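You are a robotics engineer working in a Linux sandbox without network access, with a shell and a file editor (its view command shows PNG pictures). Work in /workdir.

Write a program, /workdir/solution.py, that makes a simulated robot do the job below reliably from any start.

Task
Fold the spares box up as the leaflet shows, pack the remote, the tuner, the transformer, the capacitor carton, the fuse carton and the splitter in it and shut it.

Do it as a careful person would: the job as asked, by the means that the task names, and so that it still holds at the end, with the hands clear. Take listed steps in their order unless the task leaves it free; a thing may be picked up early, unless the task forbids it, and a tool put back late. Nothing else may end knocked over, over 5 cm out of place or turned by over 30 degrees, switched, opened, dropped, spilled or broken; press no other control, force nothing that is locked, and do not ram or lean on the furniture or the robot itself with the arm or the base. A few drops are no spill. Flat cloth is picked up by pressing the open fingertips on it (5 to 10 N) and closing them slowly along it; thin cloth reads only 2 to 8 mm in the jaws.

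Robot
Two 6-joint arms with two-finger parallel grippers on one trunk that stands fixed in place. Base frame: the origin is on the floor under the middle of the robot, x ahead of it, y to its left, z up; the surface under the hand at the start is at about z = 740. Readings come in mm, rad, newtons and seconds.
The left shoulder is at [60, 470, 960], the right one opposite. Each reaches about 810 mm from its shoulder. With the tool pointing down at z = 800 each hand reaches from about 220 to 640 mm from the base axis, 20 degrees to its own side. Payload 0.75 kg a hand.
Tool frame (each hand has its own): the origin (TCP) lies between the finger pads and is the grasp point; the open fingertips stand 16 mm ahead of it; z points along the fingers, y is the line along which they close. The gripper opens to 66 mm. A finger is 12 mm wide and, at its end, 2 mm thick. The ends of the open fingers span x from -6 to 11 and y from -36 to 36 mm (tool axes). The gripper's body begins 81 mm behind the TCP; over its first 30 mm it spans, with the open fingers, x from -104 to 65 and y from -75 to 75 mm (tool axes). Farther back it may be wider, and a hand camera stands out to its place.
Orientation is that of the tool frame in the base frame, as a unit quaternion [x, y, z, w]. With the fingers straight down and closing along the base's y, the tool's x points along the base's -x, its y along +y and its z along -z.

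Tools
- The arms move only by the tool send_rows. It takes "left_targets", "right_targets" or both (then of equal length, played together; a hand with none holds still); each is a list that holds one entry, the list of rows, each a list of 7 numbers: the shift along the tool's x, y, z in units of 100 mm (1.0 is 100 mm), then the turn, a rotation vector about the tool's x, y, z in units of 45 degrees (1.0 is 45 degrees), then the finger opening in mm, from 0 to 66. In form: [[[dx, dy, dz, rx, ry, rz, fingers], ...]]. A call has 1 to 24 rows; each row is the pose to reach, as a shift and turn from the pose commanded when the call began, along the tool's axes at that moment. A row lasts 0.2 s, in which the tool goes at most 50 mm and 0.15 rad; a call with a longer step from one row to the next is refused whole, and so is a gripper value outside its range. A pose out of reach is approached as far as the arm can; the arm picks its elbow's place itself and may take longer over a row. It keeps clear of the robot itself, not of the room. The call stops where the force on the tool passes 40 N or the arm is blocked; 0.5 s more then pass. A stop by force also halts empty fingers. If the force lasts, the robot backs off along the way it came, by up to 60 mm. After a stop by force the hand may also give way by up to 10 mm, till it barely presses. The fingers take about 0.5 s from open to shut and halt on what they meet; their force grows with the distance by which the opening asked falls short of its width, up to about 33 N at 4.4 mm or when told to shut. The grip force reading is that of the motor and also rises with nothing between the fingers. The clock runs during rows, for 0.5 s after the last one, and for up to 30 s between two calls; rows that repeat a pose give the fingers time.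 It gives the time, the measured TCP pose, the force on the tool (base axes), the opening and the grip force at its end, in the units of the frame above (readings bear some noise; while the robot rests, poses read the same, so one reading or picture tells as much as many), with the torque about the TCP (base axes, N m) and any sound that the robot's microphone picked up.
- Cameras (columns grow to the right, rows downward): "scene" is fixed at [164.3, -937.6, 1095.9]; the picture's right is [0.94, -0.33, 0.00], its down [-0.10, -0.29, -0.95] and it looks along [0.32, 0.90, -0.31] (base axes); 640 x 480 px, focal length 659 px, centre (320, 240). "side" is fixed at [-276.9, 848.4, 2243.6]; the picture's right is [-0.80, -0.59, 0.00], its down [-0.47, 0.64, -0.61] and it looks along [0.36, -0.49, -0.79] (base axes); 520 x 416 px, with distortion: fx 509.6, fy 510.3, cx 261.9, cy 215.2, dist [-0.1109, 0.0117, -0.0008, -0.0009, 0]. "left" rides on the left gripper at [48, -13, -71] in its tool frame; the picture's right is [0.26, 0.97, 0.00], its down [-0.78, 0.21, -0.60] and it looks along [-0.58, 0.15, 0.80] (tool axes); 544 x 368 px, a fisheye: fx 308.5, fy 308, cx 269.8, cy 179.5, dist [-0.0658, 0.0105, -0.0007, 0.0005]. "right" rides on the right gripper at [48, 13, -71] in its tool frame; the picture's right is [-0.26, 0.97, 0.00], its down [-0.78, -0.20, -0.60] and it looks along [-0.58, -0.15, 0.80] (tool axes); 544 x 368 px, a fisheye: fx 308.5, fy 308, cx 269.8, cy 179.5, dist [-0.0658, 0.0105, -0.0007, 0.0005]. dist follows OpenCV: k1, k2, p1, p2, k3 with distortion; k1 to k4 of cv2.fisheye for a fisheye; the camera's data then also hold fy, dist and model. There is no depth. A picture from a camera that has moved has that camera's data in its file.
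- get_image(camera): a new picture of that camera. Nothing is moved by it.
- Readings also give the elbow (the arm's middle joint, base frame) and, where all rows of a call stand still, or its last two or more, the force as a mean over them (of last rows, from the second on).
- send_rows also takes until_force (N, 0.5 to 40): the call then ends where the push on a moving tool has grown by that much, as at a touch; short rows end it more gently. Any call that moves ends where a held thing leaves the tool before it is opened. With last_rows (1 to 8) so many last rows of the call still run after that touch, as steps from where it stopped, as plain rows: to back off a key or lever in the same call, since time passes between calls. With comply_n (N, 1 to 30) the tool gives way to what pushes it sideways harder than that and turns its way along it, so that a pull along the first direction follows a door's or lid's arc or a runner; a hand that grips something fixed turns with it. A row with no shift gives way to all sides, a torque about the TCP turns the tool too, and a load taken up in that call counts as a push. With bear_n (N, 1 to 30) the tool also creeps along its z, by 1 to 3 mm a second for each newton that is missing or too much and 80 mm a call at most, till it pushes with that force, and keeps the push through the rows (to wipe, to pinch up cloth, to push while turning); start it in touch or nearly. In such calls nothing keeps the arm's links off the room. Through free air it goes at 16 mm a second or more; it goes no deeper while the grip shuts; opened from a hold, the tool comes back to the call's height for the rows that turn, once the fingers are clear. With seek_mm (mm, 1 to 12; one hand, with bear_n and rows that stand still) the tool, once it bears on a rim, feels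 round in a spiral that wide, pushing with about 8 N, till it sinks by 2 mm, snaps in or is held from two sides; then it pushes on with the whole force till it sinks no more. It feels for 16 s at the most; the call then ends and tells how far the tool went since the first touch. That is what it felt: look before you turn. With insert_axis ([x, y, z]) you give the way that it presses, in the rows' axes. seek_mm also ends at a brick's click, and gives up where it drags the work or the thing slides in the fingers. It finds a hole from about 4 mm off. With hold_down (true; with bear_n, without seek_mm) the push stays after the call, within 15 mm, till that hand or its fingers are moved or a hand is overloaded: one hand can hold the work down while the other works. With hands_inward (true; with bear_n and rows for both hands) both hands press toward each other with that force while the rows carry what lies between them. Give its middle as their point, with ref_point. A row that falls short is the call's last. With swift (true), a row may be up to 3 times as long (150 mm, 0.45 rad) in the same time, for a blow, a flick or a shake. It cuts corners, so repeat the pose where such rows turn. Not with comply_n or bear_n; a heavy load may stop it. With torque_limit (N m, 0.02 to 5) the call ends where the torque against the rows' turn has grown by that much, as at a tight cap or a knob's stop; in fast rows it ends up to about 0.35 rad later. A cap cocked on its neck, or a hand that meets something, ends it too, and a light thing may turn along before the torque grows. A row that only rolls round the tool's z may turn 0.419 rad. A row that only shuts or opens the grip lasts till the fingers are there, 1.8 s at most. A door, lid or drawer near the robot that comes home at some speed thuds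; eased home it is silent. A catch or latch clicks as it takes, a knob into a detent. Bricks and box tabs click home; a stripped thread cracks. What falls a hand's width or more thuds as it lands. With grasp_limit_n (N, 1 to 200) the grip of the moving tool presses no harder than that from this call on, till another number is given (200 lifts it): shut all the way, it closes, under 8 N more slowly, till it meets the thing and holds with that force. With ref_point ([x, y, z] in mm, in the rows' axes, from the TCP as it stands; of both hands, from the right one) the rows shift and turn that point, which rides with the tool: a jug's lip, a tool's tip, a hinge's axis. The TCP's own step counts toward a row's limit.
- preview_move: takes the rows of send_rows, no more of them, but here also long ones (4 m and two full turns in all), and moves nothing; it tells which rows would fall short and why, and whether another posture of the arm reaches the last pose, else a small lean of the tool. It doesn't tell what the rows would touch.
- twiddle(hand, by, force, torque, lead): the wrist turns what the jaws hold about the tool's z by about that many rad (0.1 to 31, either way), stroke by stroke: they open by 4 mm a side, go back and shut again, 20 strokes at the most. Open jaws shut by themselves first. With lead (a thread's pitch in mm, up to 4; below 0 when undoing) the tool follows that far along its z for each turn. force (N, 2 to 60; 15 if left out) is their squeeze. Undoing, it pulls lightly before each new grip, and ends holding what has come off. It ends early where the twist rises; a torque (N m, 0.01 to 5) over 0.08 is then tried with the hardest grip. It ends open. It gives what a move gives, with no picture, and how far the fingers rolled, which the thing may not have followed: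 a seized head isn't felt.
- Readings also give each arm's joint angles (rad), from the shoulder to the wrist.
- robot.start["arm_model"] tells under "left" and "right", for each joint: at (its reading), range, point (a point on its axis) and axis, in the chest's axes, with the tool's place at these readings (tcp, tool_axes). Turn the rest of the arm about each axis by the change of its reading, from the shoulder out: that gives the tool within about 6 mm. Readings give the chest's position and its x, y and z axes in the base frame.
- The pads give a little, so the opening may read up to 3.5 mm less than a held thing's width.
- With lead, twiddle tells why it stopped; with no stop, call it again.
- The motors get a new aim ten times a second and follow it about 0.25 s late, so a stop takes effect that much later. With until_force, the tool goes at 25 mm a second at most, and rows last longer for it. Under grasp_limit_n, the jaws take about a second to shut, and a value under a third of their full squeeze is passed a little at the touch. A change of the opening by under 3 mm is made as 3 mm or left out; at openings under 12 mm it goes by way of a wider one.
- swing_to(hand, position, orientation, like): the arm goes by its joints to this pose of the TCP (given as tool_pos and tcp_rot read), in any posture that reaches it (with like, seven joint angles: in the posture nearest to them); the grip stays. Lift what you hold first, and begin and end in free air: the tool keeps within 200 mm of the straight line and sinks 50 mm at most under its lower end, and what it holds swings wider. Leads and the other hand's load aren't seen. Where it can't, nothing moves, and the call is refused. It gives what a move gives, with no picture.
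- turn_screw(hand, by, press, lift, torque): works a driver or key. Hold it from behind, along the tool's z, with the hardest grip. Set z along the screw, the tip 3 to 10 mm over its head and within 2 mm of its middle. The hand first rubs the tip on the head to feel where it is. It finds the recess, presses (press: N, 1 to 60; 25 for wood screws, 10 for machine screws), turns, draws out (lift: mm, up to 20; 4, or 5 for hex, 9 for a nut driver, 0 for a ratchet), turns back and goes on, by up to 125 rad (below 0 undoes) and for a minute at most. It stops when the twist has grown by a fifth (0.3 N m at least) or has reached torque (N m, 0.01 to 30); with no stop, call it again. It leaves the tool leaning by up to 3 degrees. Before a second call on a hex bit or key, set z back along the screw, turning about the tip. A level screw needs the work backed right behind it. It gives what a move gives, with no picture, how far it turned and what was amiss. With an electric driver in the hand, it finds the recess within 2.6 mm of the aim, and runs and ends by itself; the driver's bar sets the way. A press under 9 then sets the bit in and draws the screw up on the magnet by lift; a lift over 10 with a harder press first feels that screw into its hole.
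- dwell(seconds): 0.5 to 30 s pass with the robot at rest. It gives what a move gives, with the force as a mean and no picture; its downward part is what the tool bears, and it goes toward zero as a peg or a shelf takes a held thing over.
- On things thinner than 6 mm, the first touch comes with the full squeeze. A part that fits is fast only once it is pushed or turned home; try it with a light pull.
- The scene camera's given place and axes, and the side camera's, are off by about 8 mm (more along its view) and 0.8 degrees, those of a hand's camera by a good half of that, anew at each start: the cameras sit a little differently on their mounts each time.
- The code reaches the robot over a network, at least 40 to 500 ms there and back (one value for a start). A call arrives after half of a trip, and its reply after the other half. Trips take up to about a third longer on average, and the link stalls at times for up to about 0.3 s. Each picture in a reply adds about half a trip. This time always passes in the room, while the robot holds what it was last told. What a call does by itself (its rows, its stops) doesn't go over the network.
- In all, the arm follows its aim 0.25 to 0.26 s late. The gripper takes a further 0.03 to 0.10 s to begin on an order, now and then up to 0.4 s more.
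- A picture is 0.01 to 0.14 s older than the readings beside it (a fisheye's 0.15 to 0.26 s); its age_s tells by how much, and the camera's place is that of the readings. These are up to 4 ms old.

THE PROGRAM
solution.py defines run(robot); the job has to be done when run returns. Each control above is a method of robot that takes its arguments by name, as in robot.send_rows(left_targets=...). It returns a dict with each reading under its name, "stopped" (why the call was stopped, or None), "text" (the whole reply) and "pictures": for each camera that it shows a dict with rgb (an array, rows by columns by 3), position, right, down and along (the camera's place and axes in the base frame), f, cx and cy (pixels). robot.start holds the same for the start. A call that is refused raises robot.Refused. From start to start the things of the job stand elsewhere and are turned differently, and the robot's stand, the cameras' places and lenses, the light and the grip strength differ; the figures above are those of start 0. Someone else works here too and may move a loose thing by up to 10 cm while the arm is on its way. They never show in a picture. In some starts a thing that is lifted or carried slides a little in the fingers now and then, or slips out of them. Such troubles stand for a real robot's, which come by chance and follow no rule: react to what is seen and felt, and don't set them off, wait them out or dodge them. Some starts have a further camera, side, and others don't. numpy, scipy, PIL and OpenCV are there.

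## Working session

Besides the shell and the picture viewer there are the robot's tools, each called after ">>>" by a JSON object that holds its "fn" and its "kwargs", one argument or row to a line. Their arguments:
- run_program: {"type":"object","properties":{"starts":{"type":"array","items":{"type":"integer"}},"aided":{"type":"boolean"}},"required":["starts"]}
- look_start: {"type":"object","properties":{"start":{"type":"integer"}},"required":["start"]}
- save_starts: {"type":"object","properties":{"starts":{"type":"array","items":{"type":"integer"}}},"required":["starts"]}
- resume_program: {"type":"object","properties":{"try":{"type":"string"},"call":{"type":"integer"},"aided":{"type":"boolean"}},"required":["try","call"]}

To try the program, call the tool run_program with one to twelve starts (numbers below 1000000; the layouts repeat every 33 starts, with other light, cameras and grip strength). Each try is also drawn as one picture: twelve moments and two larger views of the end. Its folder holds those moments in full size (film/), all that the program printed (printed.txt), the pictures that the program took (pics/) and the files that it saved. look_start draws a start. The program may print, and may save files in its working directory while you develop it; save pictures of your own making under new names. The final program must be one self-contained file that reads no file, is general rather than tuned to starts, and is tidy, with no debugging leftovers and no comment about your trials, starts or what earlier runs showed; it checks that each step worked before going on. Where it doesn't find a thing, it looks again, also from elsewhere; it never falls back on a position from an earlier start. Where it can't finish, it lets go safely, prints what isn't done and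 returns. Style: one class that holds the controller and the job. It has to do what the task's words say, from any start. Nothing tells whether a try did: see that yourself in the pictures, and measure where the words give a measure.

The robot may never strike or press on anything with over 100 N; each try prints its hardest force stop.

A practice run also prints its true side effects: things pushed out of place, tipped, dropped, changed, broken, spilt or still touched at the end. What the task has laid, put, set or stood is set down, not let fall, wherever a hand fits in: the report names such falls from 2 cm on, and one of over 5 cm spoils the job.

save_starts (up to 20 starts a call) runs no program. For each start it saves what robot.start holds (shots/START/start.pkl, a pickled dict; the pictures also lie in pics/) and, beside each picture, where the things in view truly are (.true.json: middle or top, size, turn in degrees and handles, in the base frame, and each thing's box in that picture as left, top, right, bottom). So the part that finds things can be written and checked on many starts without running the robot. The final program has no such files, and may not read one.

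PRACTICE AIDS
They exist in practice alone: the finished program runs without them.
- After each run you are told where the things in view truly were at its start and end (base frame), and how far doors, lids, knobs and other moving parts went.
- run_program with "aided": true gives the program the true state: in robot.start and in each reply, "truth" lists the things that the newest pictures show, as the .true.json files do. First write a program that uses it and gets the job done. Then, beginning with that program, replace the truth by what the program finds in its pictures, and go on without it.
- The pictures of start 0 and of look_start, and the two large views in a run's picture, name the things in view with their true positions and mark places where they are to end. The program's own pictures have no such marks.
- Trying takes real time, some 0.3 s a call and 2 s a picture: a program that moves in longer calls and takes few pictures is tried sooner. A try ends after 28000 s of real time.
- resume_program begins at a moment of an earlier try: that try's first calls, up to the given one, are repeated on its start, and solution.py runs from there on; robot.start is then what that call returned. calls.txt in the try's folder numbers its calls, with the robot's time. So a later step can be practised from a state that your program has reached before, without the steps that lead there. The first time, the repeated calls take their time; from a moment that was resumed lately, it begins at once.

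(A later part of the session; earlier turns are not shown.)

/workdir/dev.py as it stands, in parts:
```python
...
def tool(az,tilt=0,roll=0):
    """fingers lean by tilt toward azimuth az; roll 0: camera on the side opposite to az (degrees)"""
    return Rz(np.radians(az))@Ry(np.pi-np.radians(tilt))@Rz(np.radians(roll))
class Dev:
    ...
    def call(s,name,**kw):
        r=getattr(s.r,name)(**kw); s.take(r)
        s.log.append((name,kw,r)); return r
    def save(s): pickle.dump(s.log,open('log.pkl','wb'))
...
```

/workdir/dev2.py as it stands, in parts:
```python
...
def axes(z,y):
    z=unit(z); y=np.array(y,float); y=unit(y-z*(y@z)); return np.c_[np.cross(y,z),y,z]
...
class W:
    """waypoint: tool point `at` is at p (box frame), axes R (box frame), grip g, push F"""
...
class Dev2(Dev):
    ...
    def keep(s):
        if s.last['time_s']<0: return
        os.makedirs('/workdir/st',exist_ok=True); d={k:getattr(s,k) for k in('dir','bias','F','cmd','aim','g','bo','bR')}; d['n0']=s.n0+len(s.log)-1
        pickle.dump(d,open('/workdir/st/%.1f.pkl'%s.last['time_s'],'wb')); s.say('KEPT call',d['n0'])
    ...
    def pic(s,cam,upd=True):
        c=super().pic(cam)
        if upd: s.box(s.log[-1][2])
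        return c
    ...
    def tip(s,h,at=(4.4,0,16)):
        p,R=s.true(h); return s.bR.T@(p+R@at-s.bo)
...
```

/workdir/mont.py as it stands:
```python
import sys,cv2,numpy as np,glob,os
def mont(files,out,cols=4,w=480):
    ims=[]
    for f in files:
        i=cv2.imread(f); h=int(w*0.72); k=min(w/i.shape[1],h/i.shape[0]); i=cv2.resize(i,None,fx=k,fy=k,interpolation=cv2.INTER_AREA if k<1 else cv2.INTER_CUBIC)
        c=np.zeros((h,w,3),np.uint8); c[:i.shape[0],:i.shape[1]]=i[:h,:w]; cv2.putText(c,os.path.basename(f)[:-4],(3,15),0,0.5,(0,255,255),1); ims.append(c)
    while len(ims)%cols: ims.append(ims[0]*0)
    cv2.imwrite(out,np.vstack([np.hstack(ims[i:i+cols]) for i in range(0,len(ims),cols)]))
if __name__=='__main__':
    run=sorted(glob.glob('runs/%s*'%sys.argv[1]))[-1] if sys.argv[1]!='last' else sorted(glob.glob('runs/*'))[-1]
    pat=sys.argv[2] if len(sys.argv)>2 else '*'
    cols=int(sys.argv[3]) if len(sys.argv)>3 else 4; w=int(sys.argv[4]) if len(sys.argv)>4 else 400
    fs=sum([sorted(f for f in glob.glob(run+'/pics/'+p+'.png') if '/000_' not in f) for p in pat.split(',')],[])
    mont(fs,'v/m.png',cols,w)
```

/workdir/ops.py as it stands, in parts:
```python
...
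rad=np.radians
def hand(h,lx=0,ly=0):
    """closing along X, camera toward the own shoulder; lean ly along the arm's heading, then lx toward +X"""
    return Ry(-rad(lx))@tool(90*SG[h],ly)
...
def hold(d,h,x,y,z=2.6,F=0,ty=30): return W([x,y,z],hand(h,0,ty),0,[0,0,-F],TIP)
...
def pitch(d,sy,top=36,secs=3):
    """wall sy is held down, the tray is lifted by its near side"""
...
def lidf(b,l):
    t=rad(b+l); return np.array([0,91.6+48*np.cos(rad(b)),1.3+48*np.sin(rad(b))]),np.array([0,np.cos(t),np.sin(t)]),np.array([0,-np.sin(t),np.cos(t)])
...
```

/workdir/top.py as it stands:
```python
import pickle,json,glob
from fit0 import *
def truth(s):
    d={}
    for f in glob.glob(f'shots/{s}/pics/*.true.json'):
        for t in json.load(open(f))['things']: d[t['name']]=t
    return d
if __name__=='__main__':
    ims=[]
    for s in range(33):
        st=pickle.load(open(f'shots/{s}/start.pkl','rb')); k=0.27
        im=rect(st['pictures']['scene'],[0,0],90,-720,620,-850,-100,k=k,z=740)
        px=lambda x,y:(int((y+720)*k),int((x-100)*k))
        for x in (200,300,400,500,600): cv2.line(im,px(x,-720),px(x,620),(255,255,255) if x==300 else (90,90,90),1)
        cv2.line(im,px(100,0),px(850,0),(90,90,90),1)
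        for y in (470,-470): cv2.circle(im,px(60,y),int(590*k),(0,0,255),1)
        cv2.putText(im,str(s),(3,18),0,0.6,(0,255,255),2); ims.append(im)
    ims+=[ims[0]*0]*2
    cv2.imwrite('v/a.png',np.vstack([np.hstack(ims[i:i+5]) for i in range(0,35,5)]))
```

>>> {"fn": "resume_program", "kwargs": {
  "try": "runs/032_start0",
  "call": 153,
  "aided": true
}}

```text
start 0: the program ran to its end; ended at 486 s after 81 calls; force stops 0; side effects: none; picture: runs/035_start0/film.png
truly, at the start (base frame, mm): spares box middle [394.0, -49.0, 741.0], turned -6.0 degrees; remote middle [394.0, 402.0, 749.0], turned -175.0 degrees; spares box inside top [394.0, -47.0, 743.0], turned -6.0 degrees; tuner middle [415.0, -426.0, 748.0], turned -163.0 degrees; transformer middle [597.0, 379.0, 756.0], turned -124.0 degrees; capacitor carton middle [445.0, -330.0, 755.0], turned 98.0 degrees; fuse carton middle [555.0, -458.0, 751.0], turned -68.0 degrees; splitter middle [327.0, -318.0, 750.0], turned 14.0 degrees; spares box inner wall middle [376.0, -218.0, 741.0], turned to 0.0 degrees (shut 90.0, open 0.0); spares box wall top middle [379.0, -191.0, 741.0], turned to -0.0 degrees (shut 90.0, open 0.0); spares box back wall middle [406.0, 66.0, 741.0], turned to -0.0 degrees (shut 90.0, open 0.0); spares box left back ear middle [266.0, 80.0, 741.0], turned to 0.0 degrees (shut 90.0, open 0.0); spares box front wall middle [382.0, -164.0, 741.0], turned to -0.0 degrees (shut 90.0, open 0.0); reflector screen middle [470.0, -563.0, 785.0], turned -90.0 degrees; spares box left side middle [254.0, -34.0, 741.0], turned to 0.0 degrees (shut 90.0, open 0.0); spares box right front ear middle [522.0, -180.0, 741.0], turned to -0.0 degrees (shut 90.0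, open 0.0)
truly, at the end (base frame, mm): spares box middle [329.0, 32.0, 741.0], turned -92.0 degrees; remote middle [394.0, 402.0, 749.0], turned -175.0 degrees; spares box inside top [331.0, 32.0, 743.0], turned -92.0 degrees; tuner middle [415.0, -426.0, 748.0], turned -163.0 degrees; transformer middle [597.0, 379.0, 756.0], turned -124.0 degrees; capacitor carton middle [445.0, -330.0, 755.0], turned 98.0 degrees; fuse carton middle [555.0, -458.0, 751.0], turned -68.0 degrees; splitter middle [327.0, -318.0, 750.0], turned 14.0 degrees; spares box wall top middle [241.0, 34.0, 790.0], turned to 81.7 degrees (shut 90.0, open 0.0); spares box left side middle [333.0, 149.0, 766.0], turned to 88.7 degrees (shut 90.0, open 0.0); spares box inner wall middle [245.0, 34.0, 767.0], turned to 97.4 degrees (shut 90.0, open 0.0); spares box front wall middle [237.0, 34.0, 766.0], turned to 89.5 degrees (shut 90.0, open 0.0); spares box lid flap middle [589.0, 24.0, 913.0], turned to 1.2 degrees (shut 90.0, open 0.0); spares box left back ear middle [420.0, 119.0, 766.0], turned to 89.4 degrees (shut 90.0, open 0.0); spares box lid middle [517.0, 26.0, 835.0], turned to 9.5 degrees (shut 90.0, open 0.0); spares box back wall middle [440.0, 28.0, 756.0], turned to 37.9 degrees (shut 90.0, open 0.0)
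truly, parts that move: spares box inner wall turns from 90 (shut) to 0 (open) degrees: 0 at the start, 0 to 110.2 on the way, 97.4 at the end; spares box wall top turns from 90 (shut) to 0 (open) degrees: -0 at the start, -0 to 84.6 on the way, 81.7 at the end; spares box back wall turns from 90 (shut) to 0 (open) degrees: -0 at the start, -0 to 90.5 on the way, 37.9 at the end; spares box left back ear turns from 90 (shut) to 0 (open) degrees: 0 at the start, 0 to 89.9 on the way, 89.4 at the end; spares box front wall turns from 90 (shut) to 0 (open) degrees: -0 at the start, -0 to 90.5 on the way, 89.5 at the end; spares box left side turns from 90 (shut) to 0 (open) degrees: 0 at the start, 0 to 89.9 on the way, 88.7 at the end; spares box right front ear turns from 90 (shut) to 0 (open) degrees: -0 at the start, -0 to 89.7 on the way, 89.7 at the end; spares box right back ear turns from 90 (shut) to 0 (open) degrees: 88.4 at the start, 87.8 to 88.6 on the way, 88.1 at the end
```

```bash
cd /workdir && W=220 ./lg | grep -E "pic|KEPT|stop|reach|heard|raise|turn|grip|wing|flap|pitch"
```

```text
156 rot r at [-0.1 -85.8 12. ] err [-0.1 -0.8 1. ] F [-3.7 -5. 1.9] g 8.9 heard: click, click
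6 pic scene box=[398, -50, 741.0],-5,0 Wt=80.7 iW=98.3 fW=89.5 rbe=88.3 lbe=89.7 rs=89.8 ls=89.8
KEPT call 159
163 grip l at [20. 115.9 1.5] err [0. 3.9 -1.1] F [-7.9 7.6 22.2] g 0.0 
163 grip r at [-117.9 -3.4 23.9] err [1.1 1.6 -0.1] F [1.2 0. -0.2] g 2.2 
164 pitch r at [-117.3 27.4 86.3] err [1.7 -7.6 3.5] F [-4.7 -15. 9.8] g 1.9 
12 pic scene box=[397, -26, 800.0],-4,40 ls=88.6 bW=40.0 rbe=87.9 lbe=89.2 iW=98.3 Wt=80.7 rs=89.8
18 pic scene box=[398, -48, 741.0],-5,0 ls=88.6 bW=12.5 rbe=87.8 l=-1.8 lbe=89.2 Wt=80.7 iW=98.3 fW=89.5
KEPT call 171
175 raise l at [1.4 92.7 238.6] err [1.4 -0.2 -0.7] F [-3.6 2.9 0.6] g 0.0 
23 pic scene box=[399, -48, 741.0],-5,0 lf=1.8 iW=98.3 fW=89.5 Wt=80.7 l=11.6 bW=80.6 ls=88.6 rs=89.8
177 raise l at [33.7 -2.6 188.8] err [33.7 23.9 31.4] F [-15.1 30.3 20. ] g 0.0 
25 pic scene box=[426, -69, 741.0],-10,0 lf=1.4 iW=98.3 fW=89.5 l=26.4 Wt=80.7 bW=90.5 ls=88.7 rs=89.8
29 pic scene box=[424, -71, 741.0],-10,0 Wt=80.7 iW=98.3 fW=89.5 lf=1.3 rs=89.8 ls=88.7 bW=40.7 rbe=88.6
KEPT call 182
186 turn r at [-143.1 50.5 45.4] err [19.2 7. 22.4] F [2.5 -9.4 20.9] g 8.9 
36 pic scene box=[343, 28, 741.0],-90,0 Wt=81.7 iW=97.3 fW=89.5 rs=89.8 ls=88.8 rbe=88.2 bW=39.5 lbe=89.5
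KEPT call 189
195 grip l at [-136.6 79.9 185.1] err [-0.6 -1. -0.1] F [2. 3.8 0.3] g 0.0 
43 pic scene box=[343, 23, 741.0],-90,0 rs=88.6 iW=97.4 fW=89.5 Wt=81.7 rbe=88.2 llw=1.2 bW=39.0 lbe=89.5
197 wing l at [-102.6 58.3 180.1] err [1.1 -0.5 -1.2] F [-3.6 -2.1 -0.1] g 0.0 
198 wing l at [-101. 59.1 180.2] err [0.9 -0.3 -1.2] F [-2.6 -3.1 -1. ] g 0.0 
46 pic scene box=[343, 23, 741.0],-90,0 rs=88.6 iW=97.4 fW=89.5 Wt=81.7 rbe=88.2 llw=1.2 bW=39.0 lbe=89.5
52 pic scene box=[337, 15, 741.0],-90,0 Wt=81.7 rs=88.7 iW=97.4 fW=89.5 rbe=88.2 bW=38.8 ls=88.8 lbe=89.5
211 grip r at [137.2 80.8 185.6] err [1.2 -0. 0.3] F [-3.1 3.4 0.1] g 0.0 
59 pic scene box=[337, 17, 741.0],-90,0 ls=88.7 iW=97.4 fW=89.5 Wt=81.7 lbe=89.5 rlw=1.1 bW=38.4 rbe=88.2
213 wing r at [104.5 59.3 181.3] err [0.8 0.4 -0. ] F [2.8 -2.5 -0.2] g 0.0 
214 wing r at [102.3 59.9 181. ] err [0.4 0.5 -0.4] F [4.1 -2.2 -0.1] g 0.0 
62 pic scene box=[337, 17, 741.0],-90,0 ls=88.7 iW=97.4 fW=89.5 Wt=81.7 lbe=89.5 rlw=1.1 bW=38.4 rbe=88.1
68 pic scene box=[334, 23, 741.0],-91,0 Wt=81.7 ls=88.7 iW=97.4 fW=89.5 lbe=89.4 bW=38.3 rs=88.7 rbe=88.1
KEPT call 221
225 grip r at [56.2 213.4 213.5] err [1.2 -0.9 2.6] F [1.1 -0.2 -2. ] g 0.0 
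73 pic scene box=[333, 26, 741.0],-91,0 ls=88.7 lf=1.3 iW=97.4 fW=89.5 Wt=81.7 lbe=89.4 l=9.6 rlw=1.0
227 flap r at [53.3 177.2 189.8] err [-1.7 -0.3 -2.2] F [-0.2 0.5 2. ] g 0.0 
75 pic scene box=[333, 26, 741.0],-91,0 ls=88.6 iW=97.4 fW=89.5 Wt=81.7 lf=1.2 l=9.6 rlw=1.0 lbe=89.4
81 pic scene box=[329, 32, 741.0],-92,0 Wt=81.7 ls=88.7 iW=97.4 fW=89.5 lf=1.2 lbe=89.4 l=9.5 bW=37.9
KEPT call 234
```

View /workdir/runs/035_start0/film.png

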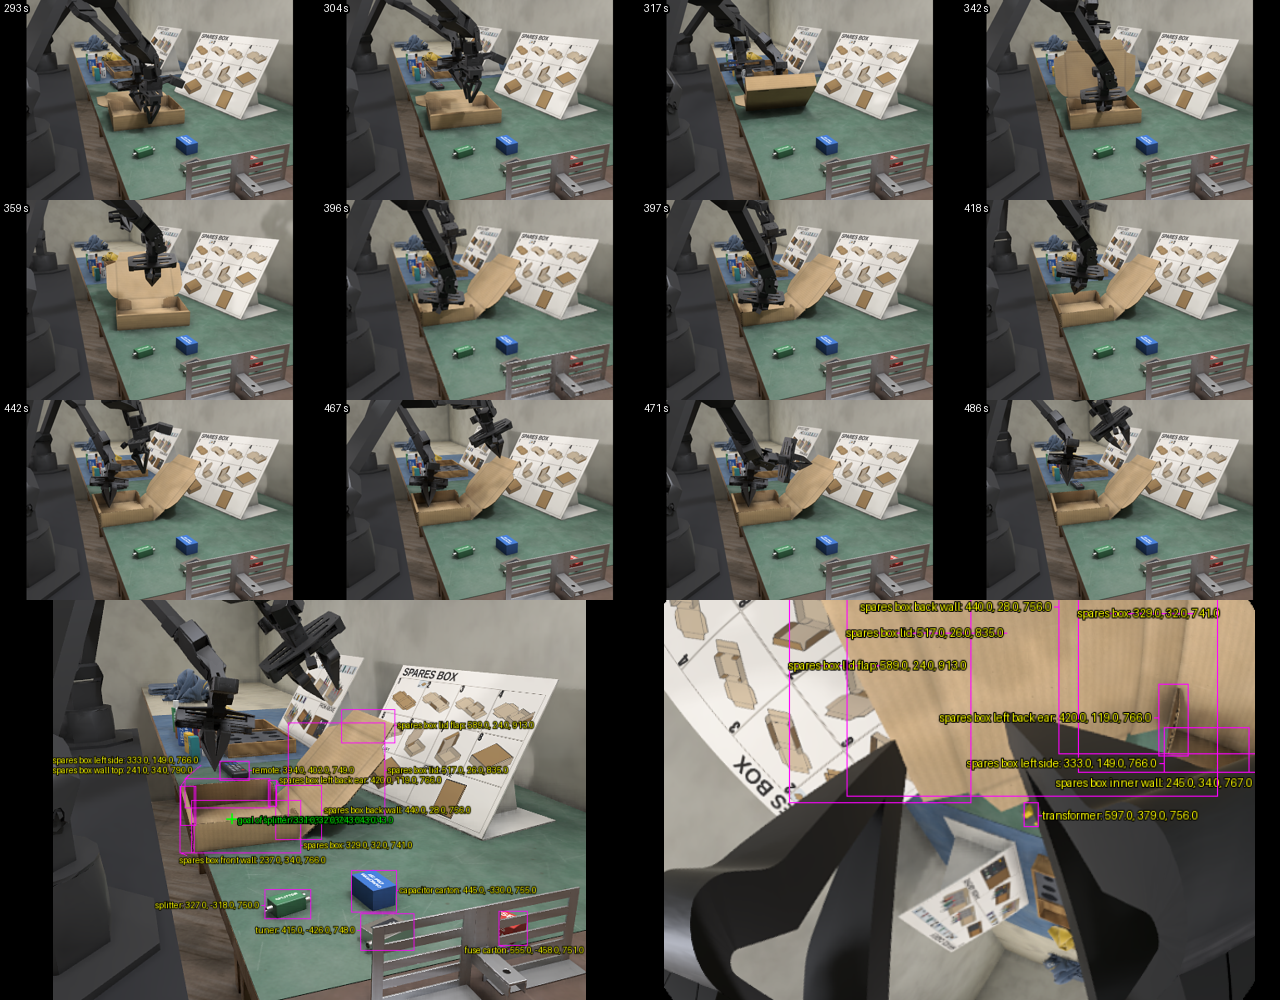

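```bash
cd /workdir && ls st
cat > ops2.py <<'E'
from ops import *
X=np.array([1.,0,0])
def lidang(d):
    T={t['name']:t for t in d.log[-1][2]['truth']} if 'truth' in d.log[-1][2] else {}
    g=lambda n,v:T['spares box '+n]['now'] if 'spares box '+n in T else v
    return g('back wall',43),g('lid',1)
def raise_(d,b0=12.5,top=12):
    hd=lambda z,F=0:hold(d,'right',0,-10,z,F,30)
    def P(t,r=190,gap=0,f=0):
        L,u,n=lidf(min(t,90),max(t-90,0)); return W(L+r*u-(1.3+gap)*n,hand('left',0,np.interp(t,[20,60],[40,55])),0,n*f,(0,0,16))
    e=lidf(b0,0); e=e[0]+212*e[1]; R=hand('left',0,40); z=max(e[2]-28,8)
    d.run(left=W([0,e[1]+25,e[2]+60],R,0),right=hd(85)); d.run(left=W([0,e[1]+20,z],R,0),right=hd(15),learn=True); d.run(right=hd(2.6,20),v=5)
    d.run(left=[W([0,e[1]-14,z],R,0),P(30,198,15),P(45,195,4),P(60),P(75),P(90,170,f=1),P(90+top,160,f=2)],v=20,tag='raise'); d.pic('scene',False); d.call('dwell',seconds=10)
    d.run(left=[P(t,r) for t,r in ((85,175),(70,190),(55,195))]+[P(45,200,10),P(45,260,20)],v=20); d.pic('scene')
def wing(d,sx,top=128,secs=5,gam=15):
    b,l=lidang(d); L,u,n=lidf(b,l)
    def P(w,g,s=128,rho=27):
        e=sx*X*np.cos(rad(w))+n*np.sin(rad(w)); z=-u*np.cos(rad(gam))-e*np.sin(rad(gam)); return W(L+s*u+112*sx*X+rho*e,axes(z,np.cross(-u,-e)),g)
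    d.run(left=P(0,50,235)); d.run(left=P(0,50),learn=True,v=15); d.run(left=P(0,0),hold=3,tag='grip'); d.pic('scene',False)
    d.run(left=[P(w,0) for w in np.linspace(0,top,9)],tag='wing'); d.pic('scene',False); d.call('dwell',seconds=secs)
    d.run(left=[P(w,0) for w in np.linspace(top,.58*top,4)]); d.run(left=P(.58*top,24),hold=2); d.run(left=P(.58*top,24,235,40)); d.pic('scene')
def flap(d,top=105,secs=4,x=-30):
    b,l=lidang(d); L,u,n=lidf(b,l)
    def P(p,g,r=14):
        e=u*np.cos(rad(p))+n*np.sin(rad(p)); return W(L+172.9*u+r*e+x*X,np.c_[-X,np.cross(-e,-X),-e],g)
    d.run(left=P(0,50,70),right=W([0,-200,120],hand('right',0,15),0)); d.run(left=P(0,50),learn=True,v=15)
    d.run(left=P(0,0),hold=3,tag='grip'); d.pic('scene',False)
    d.run(left=[P(w,0) for w in np.linspace(0,top,8)],tag='flap'); d.pic('scene',False); d.call('dwell',seconds=secs)
    d.run(left=[P(w,0) for w in np.linspace(top,.57*top,4)]); d.run(left=P(.57*top,30),hold=2); d.run(left=P(.57*top,30,80)); d.pic('scene')
E
cat > solution.py <<'E'
import sys; sys.path.insert(0,'/workdir')
from ops2 import *
def run(robot):
    d=Dev2(robot)
    try: job(d)
    finally: d.save()
def job(d):
    raise_(d); d.keep(); wing(d,-1); wing(d,1); d.keep(); flap(d); d.keep()
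E
grep -n "^ *17[01]" runs/035_start0/calls.txt | cut -c1-100
```

```text
10.6.pkl
129.7.pkl
230.9.pkl
263.7.pkl
287.3.pkl
292.5.pkl
30.6.pkl
303.9.pkl
328.8.pkl
358.2.pkl
375.6.pkl
455.8.pkl
484.8.pkl
49.4.pkl
170:170 328.8 s send_rows
171:171 329.3 s get_image
```

```bash
cd /workdir && rm st/358.2.pkl st/375.6.pkl st/455.8.pkl st/484.8.pkl && python3 dry.py 0 328.8; grep -c SING /tmp/log.txt; grep -B1 -A1 SING /tmp/log.txt | cut -c1-150 | head -20
```

```text
0Traceback (most recent call last):
  File "/workdir/dry.py", line 25, in <module>
    f=Fake(int(sys.argv[1]),float(sys.argv[2]) if len(sys.argv)>2 else None); os.chdir('/tmp'); import solution; solution.run(f); print('dry ok, s:',f.t)
                                                                                                                 ~~~~~~~~~~~~^^^
  File "/workdir/solution.py", line 5, in run
    try: job(d)
         ~~~^^^
  File "/workdir/solution.py", line 8, in job
    raise_(d); d.keep(); wing(d,-1); wing(d,1); d.keep(); flap(d); d.keep()
                         ~~~~^^^^^^
  File "/workdir/ops2.py", line 19, in wing
    d.run(left=P(0,50,235)); d.run(left=P(0,50),learn=True,v=15); d.run(left=P(0,0),hold=3,tag='grip'); d.pic('scene',False)
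    ~~~~~^^^^^^^^^^^^^^^^^^
  File "/workdir/dev2.py", line 74, in run
    q=s.inv(h,p,R); s.dir[h]=np.clip(s.dir[h]+(q-q0)/.001,-1,1); q0=q; c,hw=band(h,q)
  File "/workdir/dev2.py", line 51, in inv
    if (q<LO).any() or (q>HI).any(): raise ValueError('limit %s %s %s'%(h,p,q.round(2).tolist()))
                                     ^^^^^^^^^^^^^^^^^^^^^^^^^^^^^^^^^^^^^^^^^^^^^^^^^^^^^^^^^^^^
ValueError: limit left [316.9 273.6 950.2] [0.21, -0.23, 2.43, 1.08, 0.86, 3.14]
```

```bash
cd /workdir && sed -i 's/axes(z,np.cross(-u,-e))/axes(z,np.cross(-u,-sx*e))/' ops2.py && python3 dry.py 0 328.8 2>&1 | tail -4; grep -c SING /tmp/log.txt; grep -B1 -A1 SING /tmp/log.txt | cut -c1-150 | head -20
```

```text
dry ok, s: 125.19999999999997
0
```

>>> {"fn": "resume_program", "kwargs": {
  "try": "runs/035_start0",
  "call": 171,
  "aided": true
}}

```text
start 0: the program ran to its end; ended at 443 s after 43 calls; force stops 0; side effects: none; picture: runs/036_start0/film.png
truly, at the start (base frame, mm): spares box middle [394.0, -49.0, 741.0], turned -6.0 degrees; remote middle [394.0, 402.0, 749.0], turned -175.0 degrees; spares box inside top [394.0, -47.0, 743.0], turned -6.0 degrees; tuner middle [415.0, -426.0, 748.0], turned -163.0 degrees; transformer middle [597.0, 379.0, 756.0], turned -124.0 degrees; capacitor carton middle [445.0, -330.0, 755.0], turned 98.0 degrees; fuse carton middle [555.0, -458.0, 751.0], turned -68.0 degrees; splitter middle [327.0, -318.0, 750.0], turned 14.0 degrees; spares box inner wall middle [376.0, -218.0, 741.0], turned to 0.0 degrees (shut 90.0, open 0.0); spares box wall top middle [379.0, -191.0, 741.0], turned to -0.0 degrees (shut 90.0, open 0.0); spares box back wall middle [406.0, 66.0, 741.0], turned to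 -0.0 degrees (shut 90.0, open 0.0); spares box left back ear middle [266.0, 80.0, 741.0], turned to 0.0 degrees (shut 90.0, open 0.0); spares box front wall middle [382.0, -164.0, 741.0], turned to -0.0 degrees (shut 90.0, open 0.0); reflector screen middle [470.0, -563.0, 785.0], turned -90.0 degrees; spares box left side middle [254.0, -34.0, 741.0], turned to 0.0 degrees (shut 90.0, open 0.0); spares box right front ear middle [522.0, -180.0, 741.0], turned to -0.0 degrees (shut 90.0, open 0.0)
truly, at the end (base frame, mm): spares box middle [386.0, -101.0, 741.0], turned -4.0 degrees; remote middle [394.0, 402.0, 749.0], turned -175.0 degrees; spares box inside top [386.0, -99.0, 743.0], turned -4.0 degrees; tuner middle [415.0, -426.0, 748.0], turned -163.0 degrees; transformer middle [597.0, 379.0, 756.0], turned -124.0 degrees; capacitor carton middle [445.0, -330.0, 755.0], turned 98.0 degrees; fuse carton middle [555.0, -458.0, 751.0], turned -68.0 degrees; splitter middle [327.0, -318.0, 750.0], turned 14.0 degrees; spares box lid flap middle [407.0, 188.0, 879.0], turned to -1.3 degrees (shut 90.0, open 0.0); spares box wall top middle [379.0, -189.0, 790.0], turned to 80.8 degrees (shut 90.0, open 0.0); spares box front wall middle [379.0, -192.0, 766.0], turned to 89.5 degrees (shut 90.0, open 0.0); spares box inner wall middle [380.0, -185.0, 767.0], turned to 98.3 degrees (shut 90.0, open 0.0); spares box lid middle [400.0, 100.0, 819.0], turned to -1.1 degrees (shut 90.0, open 0.0); spares box left lid wing middle [283.0, 101.0, 836.0], turned to 74.4 degrees (shut 90.0, open 0.0); spares box right side middle [502.0, -109.0, 766.0], turned to 89.7 degrees (shut 90.0, open 0.0); spares box left side middle [269.0, -92.0, 766.0], turned to 88.7 degrees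 (shut 90.0, open 0.0)
truly, parts that move: spares box inner wall turns from 90 (shut) to 0 (open) degrees: 0 at the start, 0 to 110.2 on the way, 98.3 at the end; spares box wall top turns from 90 (shut) to 0 (open) degrees: -0 at the start, -0 to 84.6 on the way, 80.8 at the end; spares box back wall turns from 90 (shut) to 0 (open) degrees: -0 at the start, -0 to 90.5 on the way, 39.8 at the end; spares box left back ear turns from 90 (shut) to 0 (open) degrees: 0 at the start, 0 to 89.9 on the way, 89.9 at the end; spares box front wall turns from 90 (shut) to 0 (open) degrees: -0 at the start, -0 to 90.5 on the way, 89.5 at the end; spares box left side turns from 90 (shut) to 0 (open) degrees: 0 at the start, 0 to 89.9 on the way, 88.7 at the end; spares box right front ear turns from 90 (shut) to 0 (open) degrees: -0 at the start, -0 to -0 on the way, -0 at the end; spares box right back ear turns from 90 (shut) to 0 (open) degrees: 88.4 at the start, 87.8 to 88.6 on the way, 88.5 at the end
```

```bash
cd /workdir && W=200 ./lg | grep -E "pic|KEPT|stop|reach|heard|raise|turn|grip|wing|flap|pitch" | sed -E 's/ (iW|Wt|fW|ls|rs|rbe|lbe)=[0-9.]+//g'; python3 mont.py last '*scene.png' 4 400
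```

```text
175 raise l at [-0. 57.2 207.2] err [-0. -2.4 1.1] F [-3.7 3.5 -0.3] g 0.0 
5 pic scene box=[399, -48, 741.0],-5,0 lf=1.4 l=11.6 bW=90.5
8 pic scene box=[399, -48, 741.0],-5,0 lf=1.4 bW=40.6
KEPT call 179
182 grip l at [-139.5 222.2 117.7] err [-0.5 -1.6 0.2] F [-4.2 4.6 4.4] g 1.9 
12 pic scene box=[399, -48, 741.0],-5,0 bW=40.3
184 wing l at [-93.5 209.6 133.9] err [4. 0.8 -0.5] F [-0.5 3. 1.7] g 1.9 
185 wing l at [-91.7 210.4 133.2] err [3.7 0.8 -0.2] F [-0.6 1.9 1. ] g 1.9 
15 pic scene box=[399, -48, 741.0],-5,0 llw=126.8 lf=-2.9
20 pic scene box=[400, -47, 741.0],-5,0 bW=39.1
194 grip l at [140.9 226.4 109.4] err [1.9 -0.4 -4.6] F [6. -1.3 1. ] g 1.9 
24 pic scene box=[400, -47, 741.0],-5,0 rlw=-1.1 bW=39.8
196 wing l at [95.8 209.7 131.5] err [-1.7 -2.5 0.2] F [4.8 -1.4 -1.5] g 1.9 
197 wing l at [93.1 210.5 130.1] err [-2.3 -2.6 -0.2] F [4.3 -3.6 -1. ] g 1.9 
27 pic scene box=[399, -46, 741.0],-5,0 rlw=126.7 lf=-1.3
32 pic scene box=[399, -46, 741.0],-4,0 bW=39.8
KEPT call 203
206 grip l at [-29.8 270.7 152.5] err [0.2 0.7 -1.7] F [0.4 0.4 0.8] g 0.0 
36 pic scene box=[385, -82, 741.0],-4,0 lf=-1.3 llw=74.4 rlw=73.5
208 flap l at [-31.3 248. 153.7] err [-1.3 0.3 0.8] F [-4.2 3.9 0.3] g 0.0 
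38 pic scene box=[386, -101, 741.0],-4,0 lf=-1.3 llw=74.4 rlw=73.5
43 pic scene box=[386, -101, 741.0],-4,0 lf=-1.3 l=-1.1 llw=74.4
KEPT call 214Traceback (most recent call last):
  File "/workdir/mont.py", line 14, in <module>
    mont(fs,'v/m.png',cols,w)
    ~~~~^^^^^^^^^^^^^^^^^^^^^
  File "/workdir/mont.py", line 8, in mont
    cv2.imwrite(out,np.vstack([np.hstack(ims[i:i+cols]) for i in range(0,len(ims),cols)]))
                    ~~~~~~~~~^^^^^^^^^^^^^^^^^^^^^^^^^^^^^^^^^^^^^^^^^^^^^^^^^^^^^^^^^^^^
    return _nx.concatenate(arrs, 0, dtype=dtype, casting=casting)
           ~~~~~~~~~~~~~~~^^^^^^^^^^^^^^^^^^^^^^^^^^^^^^^^^^^^^^^
ValueError: need at least one array to concatenate
```

View /workdir/v/m.png

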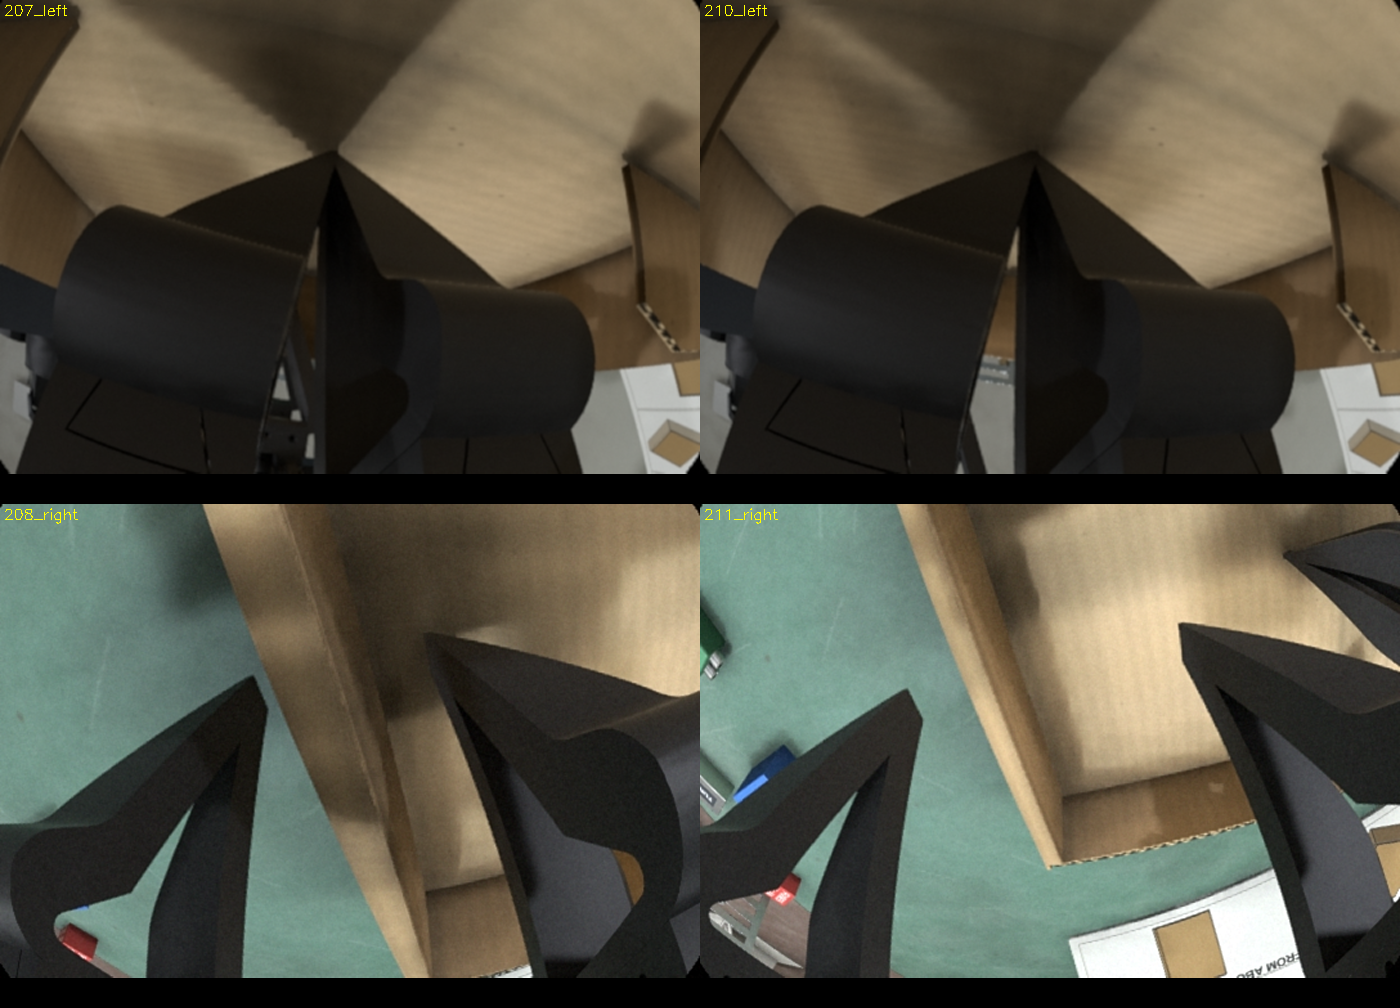

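```bash
cd /workdir && cat mont.py | head -20; ls runs/036_start0/pics | head -50 | tr '\n' ' '; W=200 ./lg | sed -n '/KEPT call 203/,$p' | head -8
```

```text
import sys,cv2,numpy as np,glob,os
def mont(files,out,cols=4,w=480):
    ims=[]
    for f in files:
        i=cv2.imread(f); h=int(w*0.72); k=min(w/i.shape[1],h/i.shape[0]); i=cv2.resize(i,None,fx=k,fy=k,interpolation=cv2.INTER_AREA if k<1 else cv2.INTER_CUBIC)
        c=np.zeros((h,w,3),np.uint8); c[:i.shape[0],:i.shape[1]]=i[:h,:w]; cv2.putText(c,os.path.basename(f)[:-4],(3,15),0,0.5,(0,255,255),1); ims.append(c)
    while len(ims)%cols: ims.append(ims[0]*0)
    cv2.imwrite(out,np.vstack([np.hstack(ims[i:i+cols]) for i in range(0,len(ims),cols)]))
if __name__=='__main__':
    run=sorted(glob.glob('runs/%s*'%sys.argv[1]))[-1] if sys.argv[1]!='last' else sorted(glob.glob('runs/*'))[-1]
    pat=sys.argv[2] if len(sys.argv)>2 else '*'
    cols=int(sys.argv[3]) if len(sys.argv)>3 else 4; w=int(sys.argv[4]) if len(sys.argv)>4 else 400
    fs=sum([sorted(f for f in glob.glob(run+'/pics/'+p+'.png') if '/000_' not in f) for p in pat.split(',')],[])
    mont(fs,'v/m.png',cols,w)
214_scene.json 214_scene.png 219_scene.json 219_scene.png 222_scene.json 222_scene.png 226_scene.json 226_scene.png 229_scene.json 229_scene.png 234_scene.json 234_scene.png 238_scene.json 238_scene.png 241_scene.json 241_scene.png 246_scene.json 246_scene.png 250_scene.json 250_scene.png 252_scene.json 252_scene.png 257_scene.json 257_scene.png KEPT call 203
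204 l at [-30.4 313.3 188.4] err [-0.4 0.9 -2.4] F [3.6 -0.5 -0.8] g 49.7 
204 r at [-1.2 -200.9 118.1] err [-1.2 -0.9 -1.9] F [2.9 1.7 -0.9] g 0.0 
205 l at [-30.4 270.4 153.6] err [-0.4 0.4 -0.6] F [1. 1.2 0.7] g 49.7 
206 grip l at [-29.8 270.7 152.5] err [0.2 0.7 -1.7] F [0.4 0.4 0.8] g 0.0 
36 pic scene box=[385, -82, 741.0],-4,0 lf=-1.3 Wt=80.8 fW=89.5 iW=98.3 llw=74.4 rlw=73.5 rs=89.7
208 flap l at [-31.3 248. 153.7] err [-1.3 0.3 0.8] F [-4.2 3.9 0.3] g 0.0 
38 pic scene box=[386, -101, 741.0],-4,0 lf=-1.3 Wt=80.8 fW=89.5 iW=98.3 llw=74.4 rlw=73.5 rs=89.7
```

View /workdir/runs/036_start0/film.png

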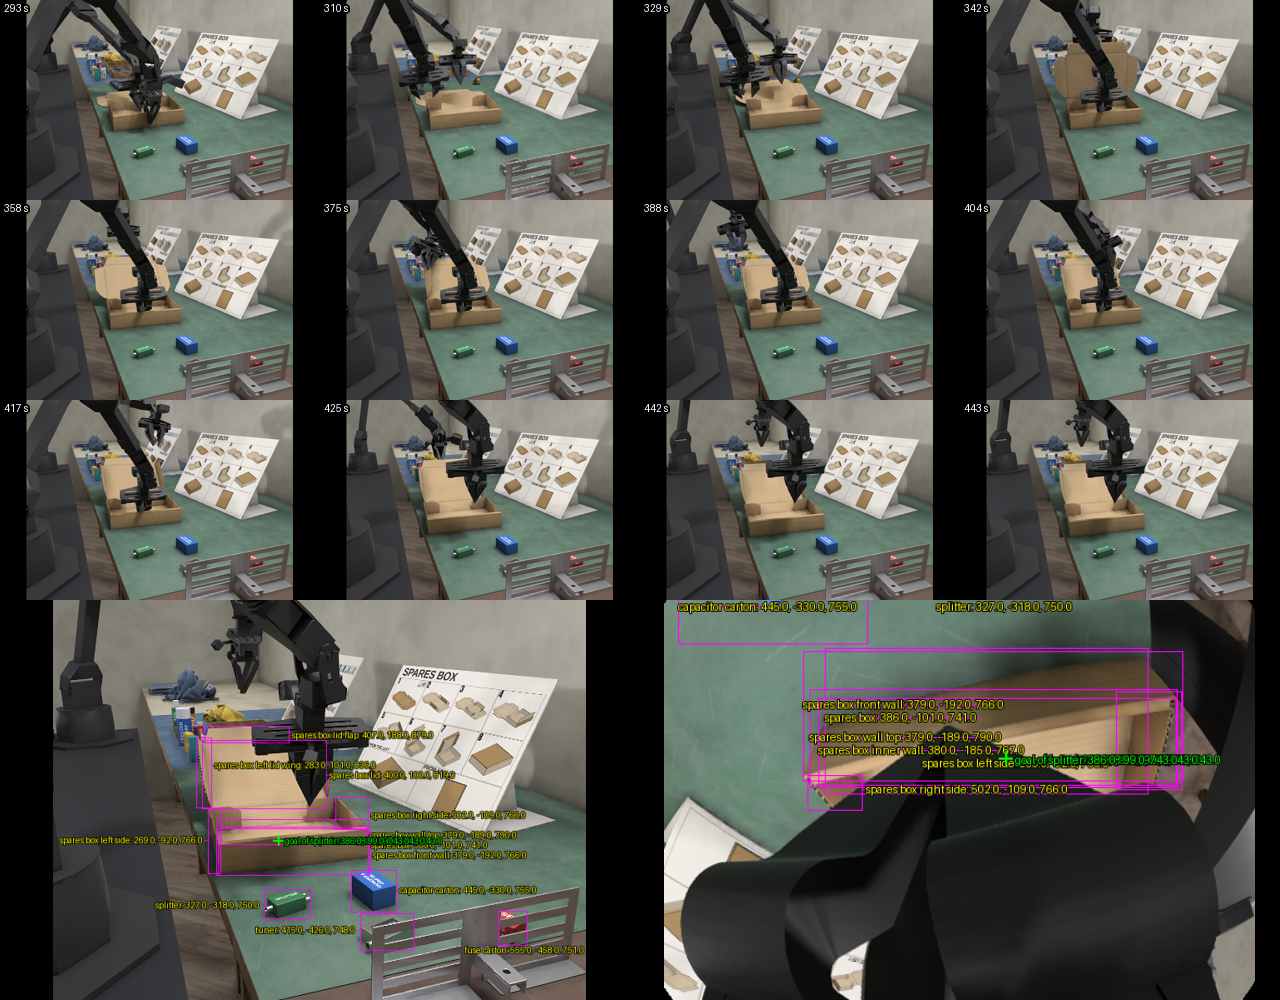

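```bash
cd /workdir && python3 - <<'E'
import top
T=top.truth(0)
for k in ('remote','tuner','transformer','capacitor carton','fuse carton','splitter'): print(T[k])
E
ls st; grep -n "^ *203 " runs/036_start0/calls.txt
```

```text
{'name': 'remote', 'centre': [394.0, 402.0, 749.0], 'size': [42.0, 130.0, 18.0], 'yaw': -175.0, 'tilt': 0, 'foot_top_z': [740.0, 758.0], 'box': [434, 103, 502, 146]}
{'name': 'tuner', 'centre': [415.0, -426.0, 748.0], 'size': [63.0, 38.0, 17.0], 'yaw': -163.0, 'tilt': 0, 'foot_top_z': [740.0, 757.0], 'box': [-47, 35, -16, 87]}
{'name': 'transformer', 'centre': [597.0, 379.0, 756.0], 'size': [40.0, 36.0, 32.0], 'yaw': -124.0, 'tilt': 0, 'foot_top_z': [740.0, 772.0]}
{'name': 'capacitor carton', 'centre': [445.0, -330.0, 755.0], 'size': [55.0, 36.0, 30.0], 'yaw': 98.0, 'tilt': 0, 'foot_top_z': [740.0, 770.0], 'box': [-30, 55, 16, 103]}
{'name': 'fuse carton', 'centre': [555.0, -458.0, 751.0], 'size': [50.0, 30.0, 22.0], 'yaw': -68.0, 'tilt': 0, 'foot_top_z': [740.0, 762.0], 'box': [-38, 118, -23, 135]}
{'name': 'splitter', 'centre': [327.0, -318.0, 750.0], 'size': [61.0, 26.0, 20.0], 'yaw': 14.0, 'tilt': 0, 'foot_top_z': [740.0, 760.0], 'box': [-32, -36, 27, 41]}
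10.6.pkl
129.7.pkl
230.9.pkl
263.7.pkl
287.3.pkl
292.5.pkl
30.6.pkl
303.9.pkl
328.8.pkl
357.8.pkl
416.7.pkl
441.9.pkl
49.4.pkl
203:203 417.1 s get_image
```

```bash
cd /workdir && rm st/441.9.pkl && python3 - <<'E'
s=open('ops2.py').read()
s=s.replace("    d.run(left=P(0,50,70),right=W([0,-200,120],hand('right',0,15),0));","    d.run(right=hold(d,'right',0,-10,90)); d.run(left=P(0,50,70),right=W([0,-200,120],hand('right',0,15),0));")
s+='''
SPOT={'remote':(0,57),'transformer':(-72,1),'tuner':(66,1),'capacitor carton':(-8,1),'fuse carton':(-35,-45),'splitter':(35,-45)}
def pack(d):
    import top; T=top.truth(0)
    d.run(left=W([0,330,260],tool(0),66))
    for k in ('remote','transformer','tuner','capacitor carton','splitter','fuse carton'):
        t=T[k]; h='left' if t['centre'][1]>0 else 'right'; yaw=t['yaw']+(90 if t['size'][0]<t['size'][1] else 0); w=min(t['size'][:2])
        yaw=(yaw+90)%180-90; c=d.bR.T@(np.array(t['centre'])-d.bo); R=d.bR.T@tool(yaw); z=5; hi=235 if h=='left' else 110
        if k=='fuse carton': hi=120
        d.run(**{h:[W([*d.tip(h)[:2],hi],None),W([c[0],c[1],hi],R,60),W([c[0],c[1],50],R,60)]},v=40); d.run(**{h:W([c[0],c[1],z],R,60)},learn=True,v=12)
        d.run(**{h:W([c[0],c[1],z],R,0)},hold=4,tag='grip '+k)
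        x,y=SPOT[k]; R2=tool(0); tilt=Rx(rad(12*SG[h]))
        d.run(**{h:[W([c[0],c[1],hi],R),W([x,y,hi],tilt@R2),W([x,y,60],R2)]},v=35); d.run(**{h:W([x,y,z+2.6],R2)},learn=True,v=10,tag='put')
        d.run(**{h:W([x,y,z+2.6],R2,w+7)},hold=3); d.run(**{h:[W([x,y,70],R2),W([x,y,hi],tilt@R2)]})
        if k=='transformer': d.run(left=W([0,330,260],tool(0),66))
    d.run(right=W([0,-220,120],tool(0),0)); d.pic('scene')
def push(t,r,gap=0,f=0,x=0):
    L,u,n=lidf(min(t,90),max(t-90,0)); return W(L+r*u-(1.3+gap)*n+x*X,hand('left',0,np.interp(t,[100,150],[58,35])),0,n*f,(0,0,16))
def close1(d,ts):
    d.run(left=[W([0,350,200],hand('left',0,58),0),push(40,260,30),push(40,160,25)]); d.run(left=[push(50,158),push(65,155),push(80,152)],learn=True,v=12); d.pic('scene',False)
    for t in ts:
        d.run(left=push(t,np.interp(t,[80,150],[152,135]),f=1.5),v=8,tag='lid %d'%t); d.pic('scene',False)
'''
open('ops2.py','w').write(s)
s=open('solution.py').read()
s=s.replace("raise_(d); d.keep(); wing(d,-1); wing(d,1); d.keep(); flap(d); d.keep()","flap(d); d.keep(); pack(d); d.keep(); close1(d,(95,110,120,130,140,150,160)); d.keep()")
open('solution.py','w').write(s)
E
python3 dry.py 0 416.7 2>&1 | tail -4; grep -c SING /tmp/log.txt; grep -B1 -A1 SING /tmp/log.txt | cut -c1-150 | head -20
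```

```text
  File "/workdir/ops2.py", line 36, in pack
    t=T[k]; h='left' if t['centre'][1]>0 else 'right'; yaw=t['yaw']+(90 if t['size'][0]<t['size'][1] else 0); w=min(t['size'][:2])
      ~^^^
KeyError: 'remote'
0
```

```bash
cd /workdir && sed -i "s#'shots/#'/workdir/shots/#" top.py && cat top.py | head -8; python3 dry.py 0 416.7 2>&1 | tail -4; grep -c SING /tmp/log.txt; grep -B1 -A1 SING /tmp/log.txt | cut -c1-150 | head -20
```

```text
import pickle,json,glob
from fit0 import *
def truth(s):
    d={}
    for f in glob.glob(f'/workdir/shots/{s}/pics/*.true.json'):
        for t in json.load(open(f))['things']: d[t['name']]=t
    return d
if __name__=='__main__':
dry ok, s: 197.6
0
```

>>> {"fn": "resume_program", "kwargs": {
  "try": "runs/036_start0",
  "call": 203,
  "aided": true
}}

```text
start 0: the program ran to its end; ended at 595 s after 77 calls; force stops 0; side effects: spares box lid is still touched; picture: runs/037_start0/film.png
truly, at the start (base frame, mm): spares box middle [394.0, -49.0, 741.0], turned -6.0 degrees; remote middle [394.0, 402.0, 749.0], turned -175.0 degrees; spares box inside top [394.0, -47.0, 743.0], turned -6.0 degrees; tuner middle [415.0, -426.0, 748.0], turned -163.0 degrees; transformer middle [597.0, 379.0, 756.0], turned -124.0 degrees; capacitor carton middle [445.0, -330.0, 755.0], turned 98.0 degrees; fuse carton middle [555.0, -458.0, 751.0], turned -68.0 degrees; splitter middle [327.0, -318.0, 750.0], turned 14.0 degrees; spares box inner wall middle [376.0, -218.0, 741.0], turned to 0.0 degrees (shut 90.0, open 0.0); spares box wall top middle [379.0, -191.0, 741.0], turned to -0.0 degrees (shut 90.0, open 0.0); spares box back wall middle [406.0, 66.0, 741.0], turned to -0.0 degrees (shut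 90.0, open 0.0); spares box left back ear middle [266.0, 80.0, 741.0], turned to 0.0 degrees (shut 90.0, open 0.0); spares box front wall middle [382.0, -164.0, 741.0], turned to -0.0 degrees (shut 90.0, open 0.0); reflector screen middle [470.0, -563.0, 785.0], turned -90.0 degrees; spares box left side middle [254.0, -34.0, 741.0], turned to 0.0 degrees (shut 90.0, open 0.0); spares box right front ear middle [522.0, -180.0, 741.0], turned to -0.0 degrees (shut 90.0, open 0.0)
truly, at the end (base frame, mm): spares box middle [413.0, -98.0, 741.0], turned -6.0 degrees; remote middle [421.0, -37.0, 752.0], turned -97.0 degrees; spares box inside top [413.0, -97.0, 743.0], turned -6.0 degrees; tuner middle [478.0, -100.0, 751.0], turned 175.0 degrees; transformer middle [341.0, -79.0, 759.0], turned 173.0 degrees; capacitor carton middle [397.0, -88.0, 758.0], turned 172.0 degrees; fuse carton middle [368.0, -137.0, 754.0], turned -6.0 degrees; splitter middle [445.0, -145.0, 753.0], turned -6.0 degrees; spares box lid middle [417.0, -66.0, 853.0], turned to 42.1 degrees (shut 90.0, open 0.0); spares box lid flap middle [408.0, -144.0, 912.0], turned to 59.7 degrees (shut 90.0, open 0.0); spares box wall top middle [403.0, -186.0, 790.0], turned to 80.8 degrees (shut 90.0, open 0.0); spares box left lid wing middle [298.0, -68.0, 843.0], turned to 72.7 degrees (shut 90.0, open 0.0); spares box right lid wing middle [533.0, -95.0, 843.0], turned to 70.9 degrees (shut 90.0, open 0.0); spares box front wall middle [403.0, -190.0, 766.0], turned to 89.5 degrees (shut 90.0, open 0.0); spares box inner wall middle [404.0, -183.0, 767.0], turned to 98.2 degrees (shut 90.0, open 0.0); spares box back wall middle [424.0, -8.0, 766.0], turned to 90.7 degrees (shut 90.0, open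 0.0)
truly, parts that move: spares box inner wall turns from 90 (shut) to 0 (open) degrees: 0 at the start, 0 to 98.3 on the way, 98.2 at the end; spares box wall top turns from 90 (shut) to 0 (open) degrees: -0 at the start, -0 to 80.8 on the way, 80.8 at the end; spares box back wall turns from 90 (shut) to 0 (open) degrees: -0 at the start, -0 to 90.7 on the way, 90.7 at the end; spares box left back ear turns from 90 (shut) to 0 (open) degrees: 0 at the start, 0 to 89.9 on the way, 89.5 at the end; spares box front wall turns from 90 (shut) to 0 (open) degrees: -0 at the start, -0 to 89.5 on the way, 89.5 at the end; spares box left side turns from 90 (shut) to 0 (open) degrees: 0 at the start, 0 to 88.7 on the way, 88.7 at the end; spares box right front ear turns from 90 (shut) to 0 (open) degrees: -0 at the start, -0 to -0 on the way, -0 at the end; spares box left front ear turns from 90 (shut) to 0 (open) degrees: 89.9 at the start, 89.6 to 89.9 on the way, 89.6 at the end
```

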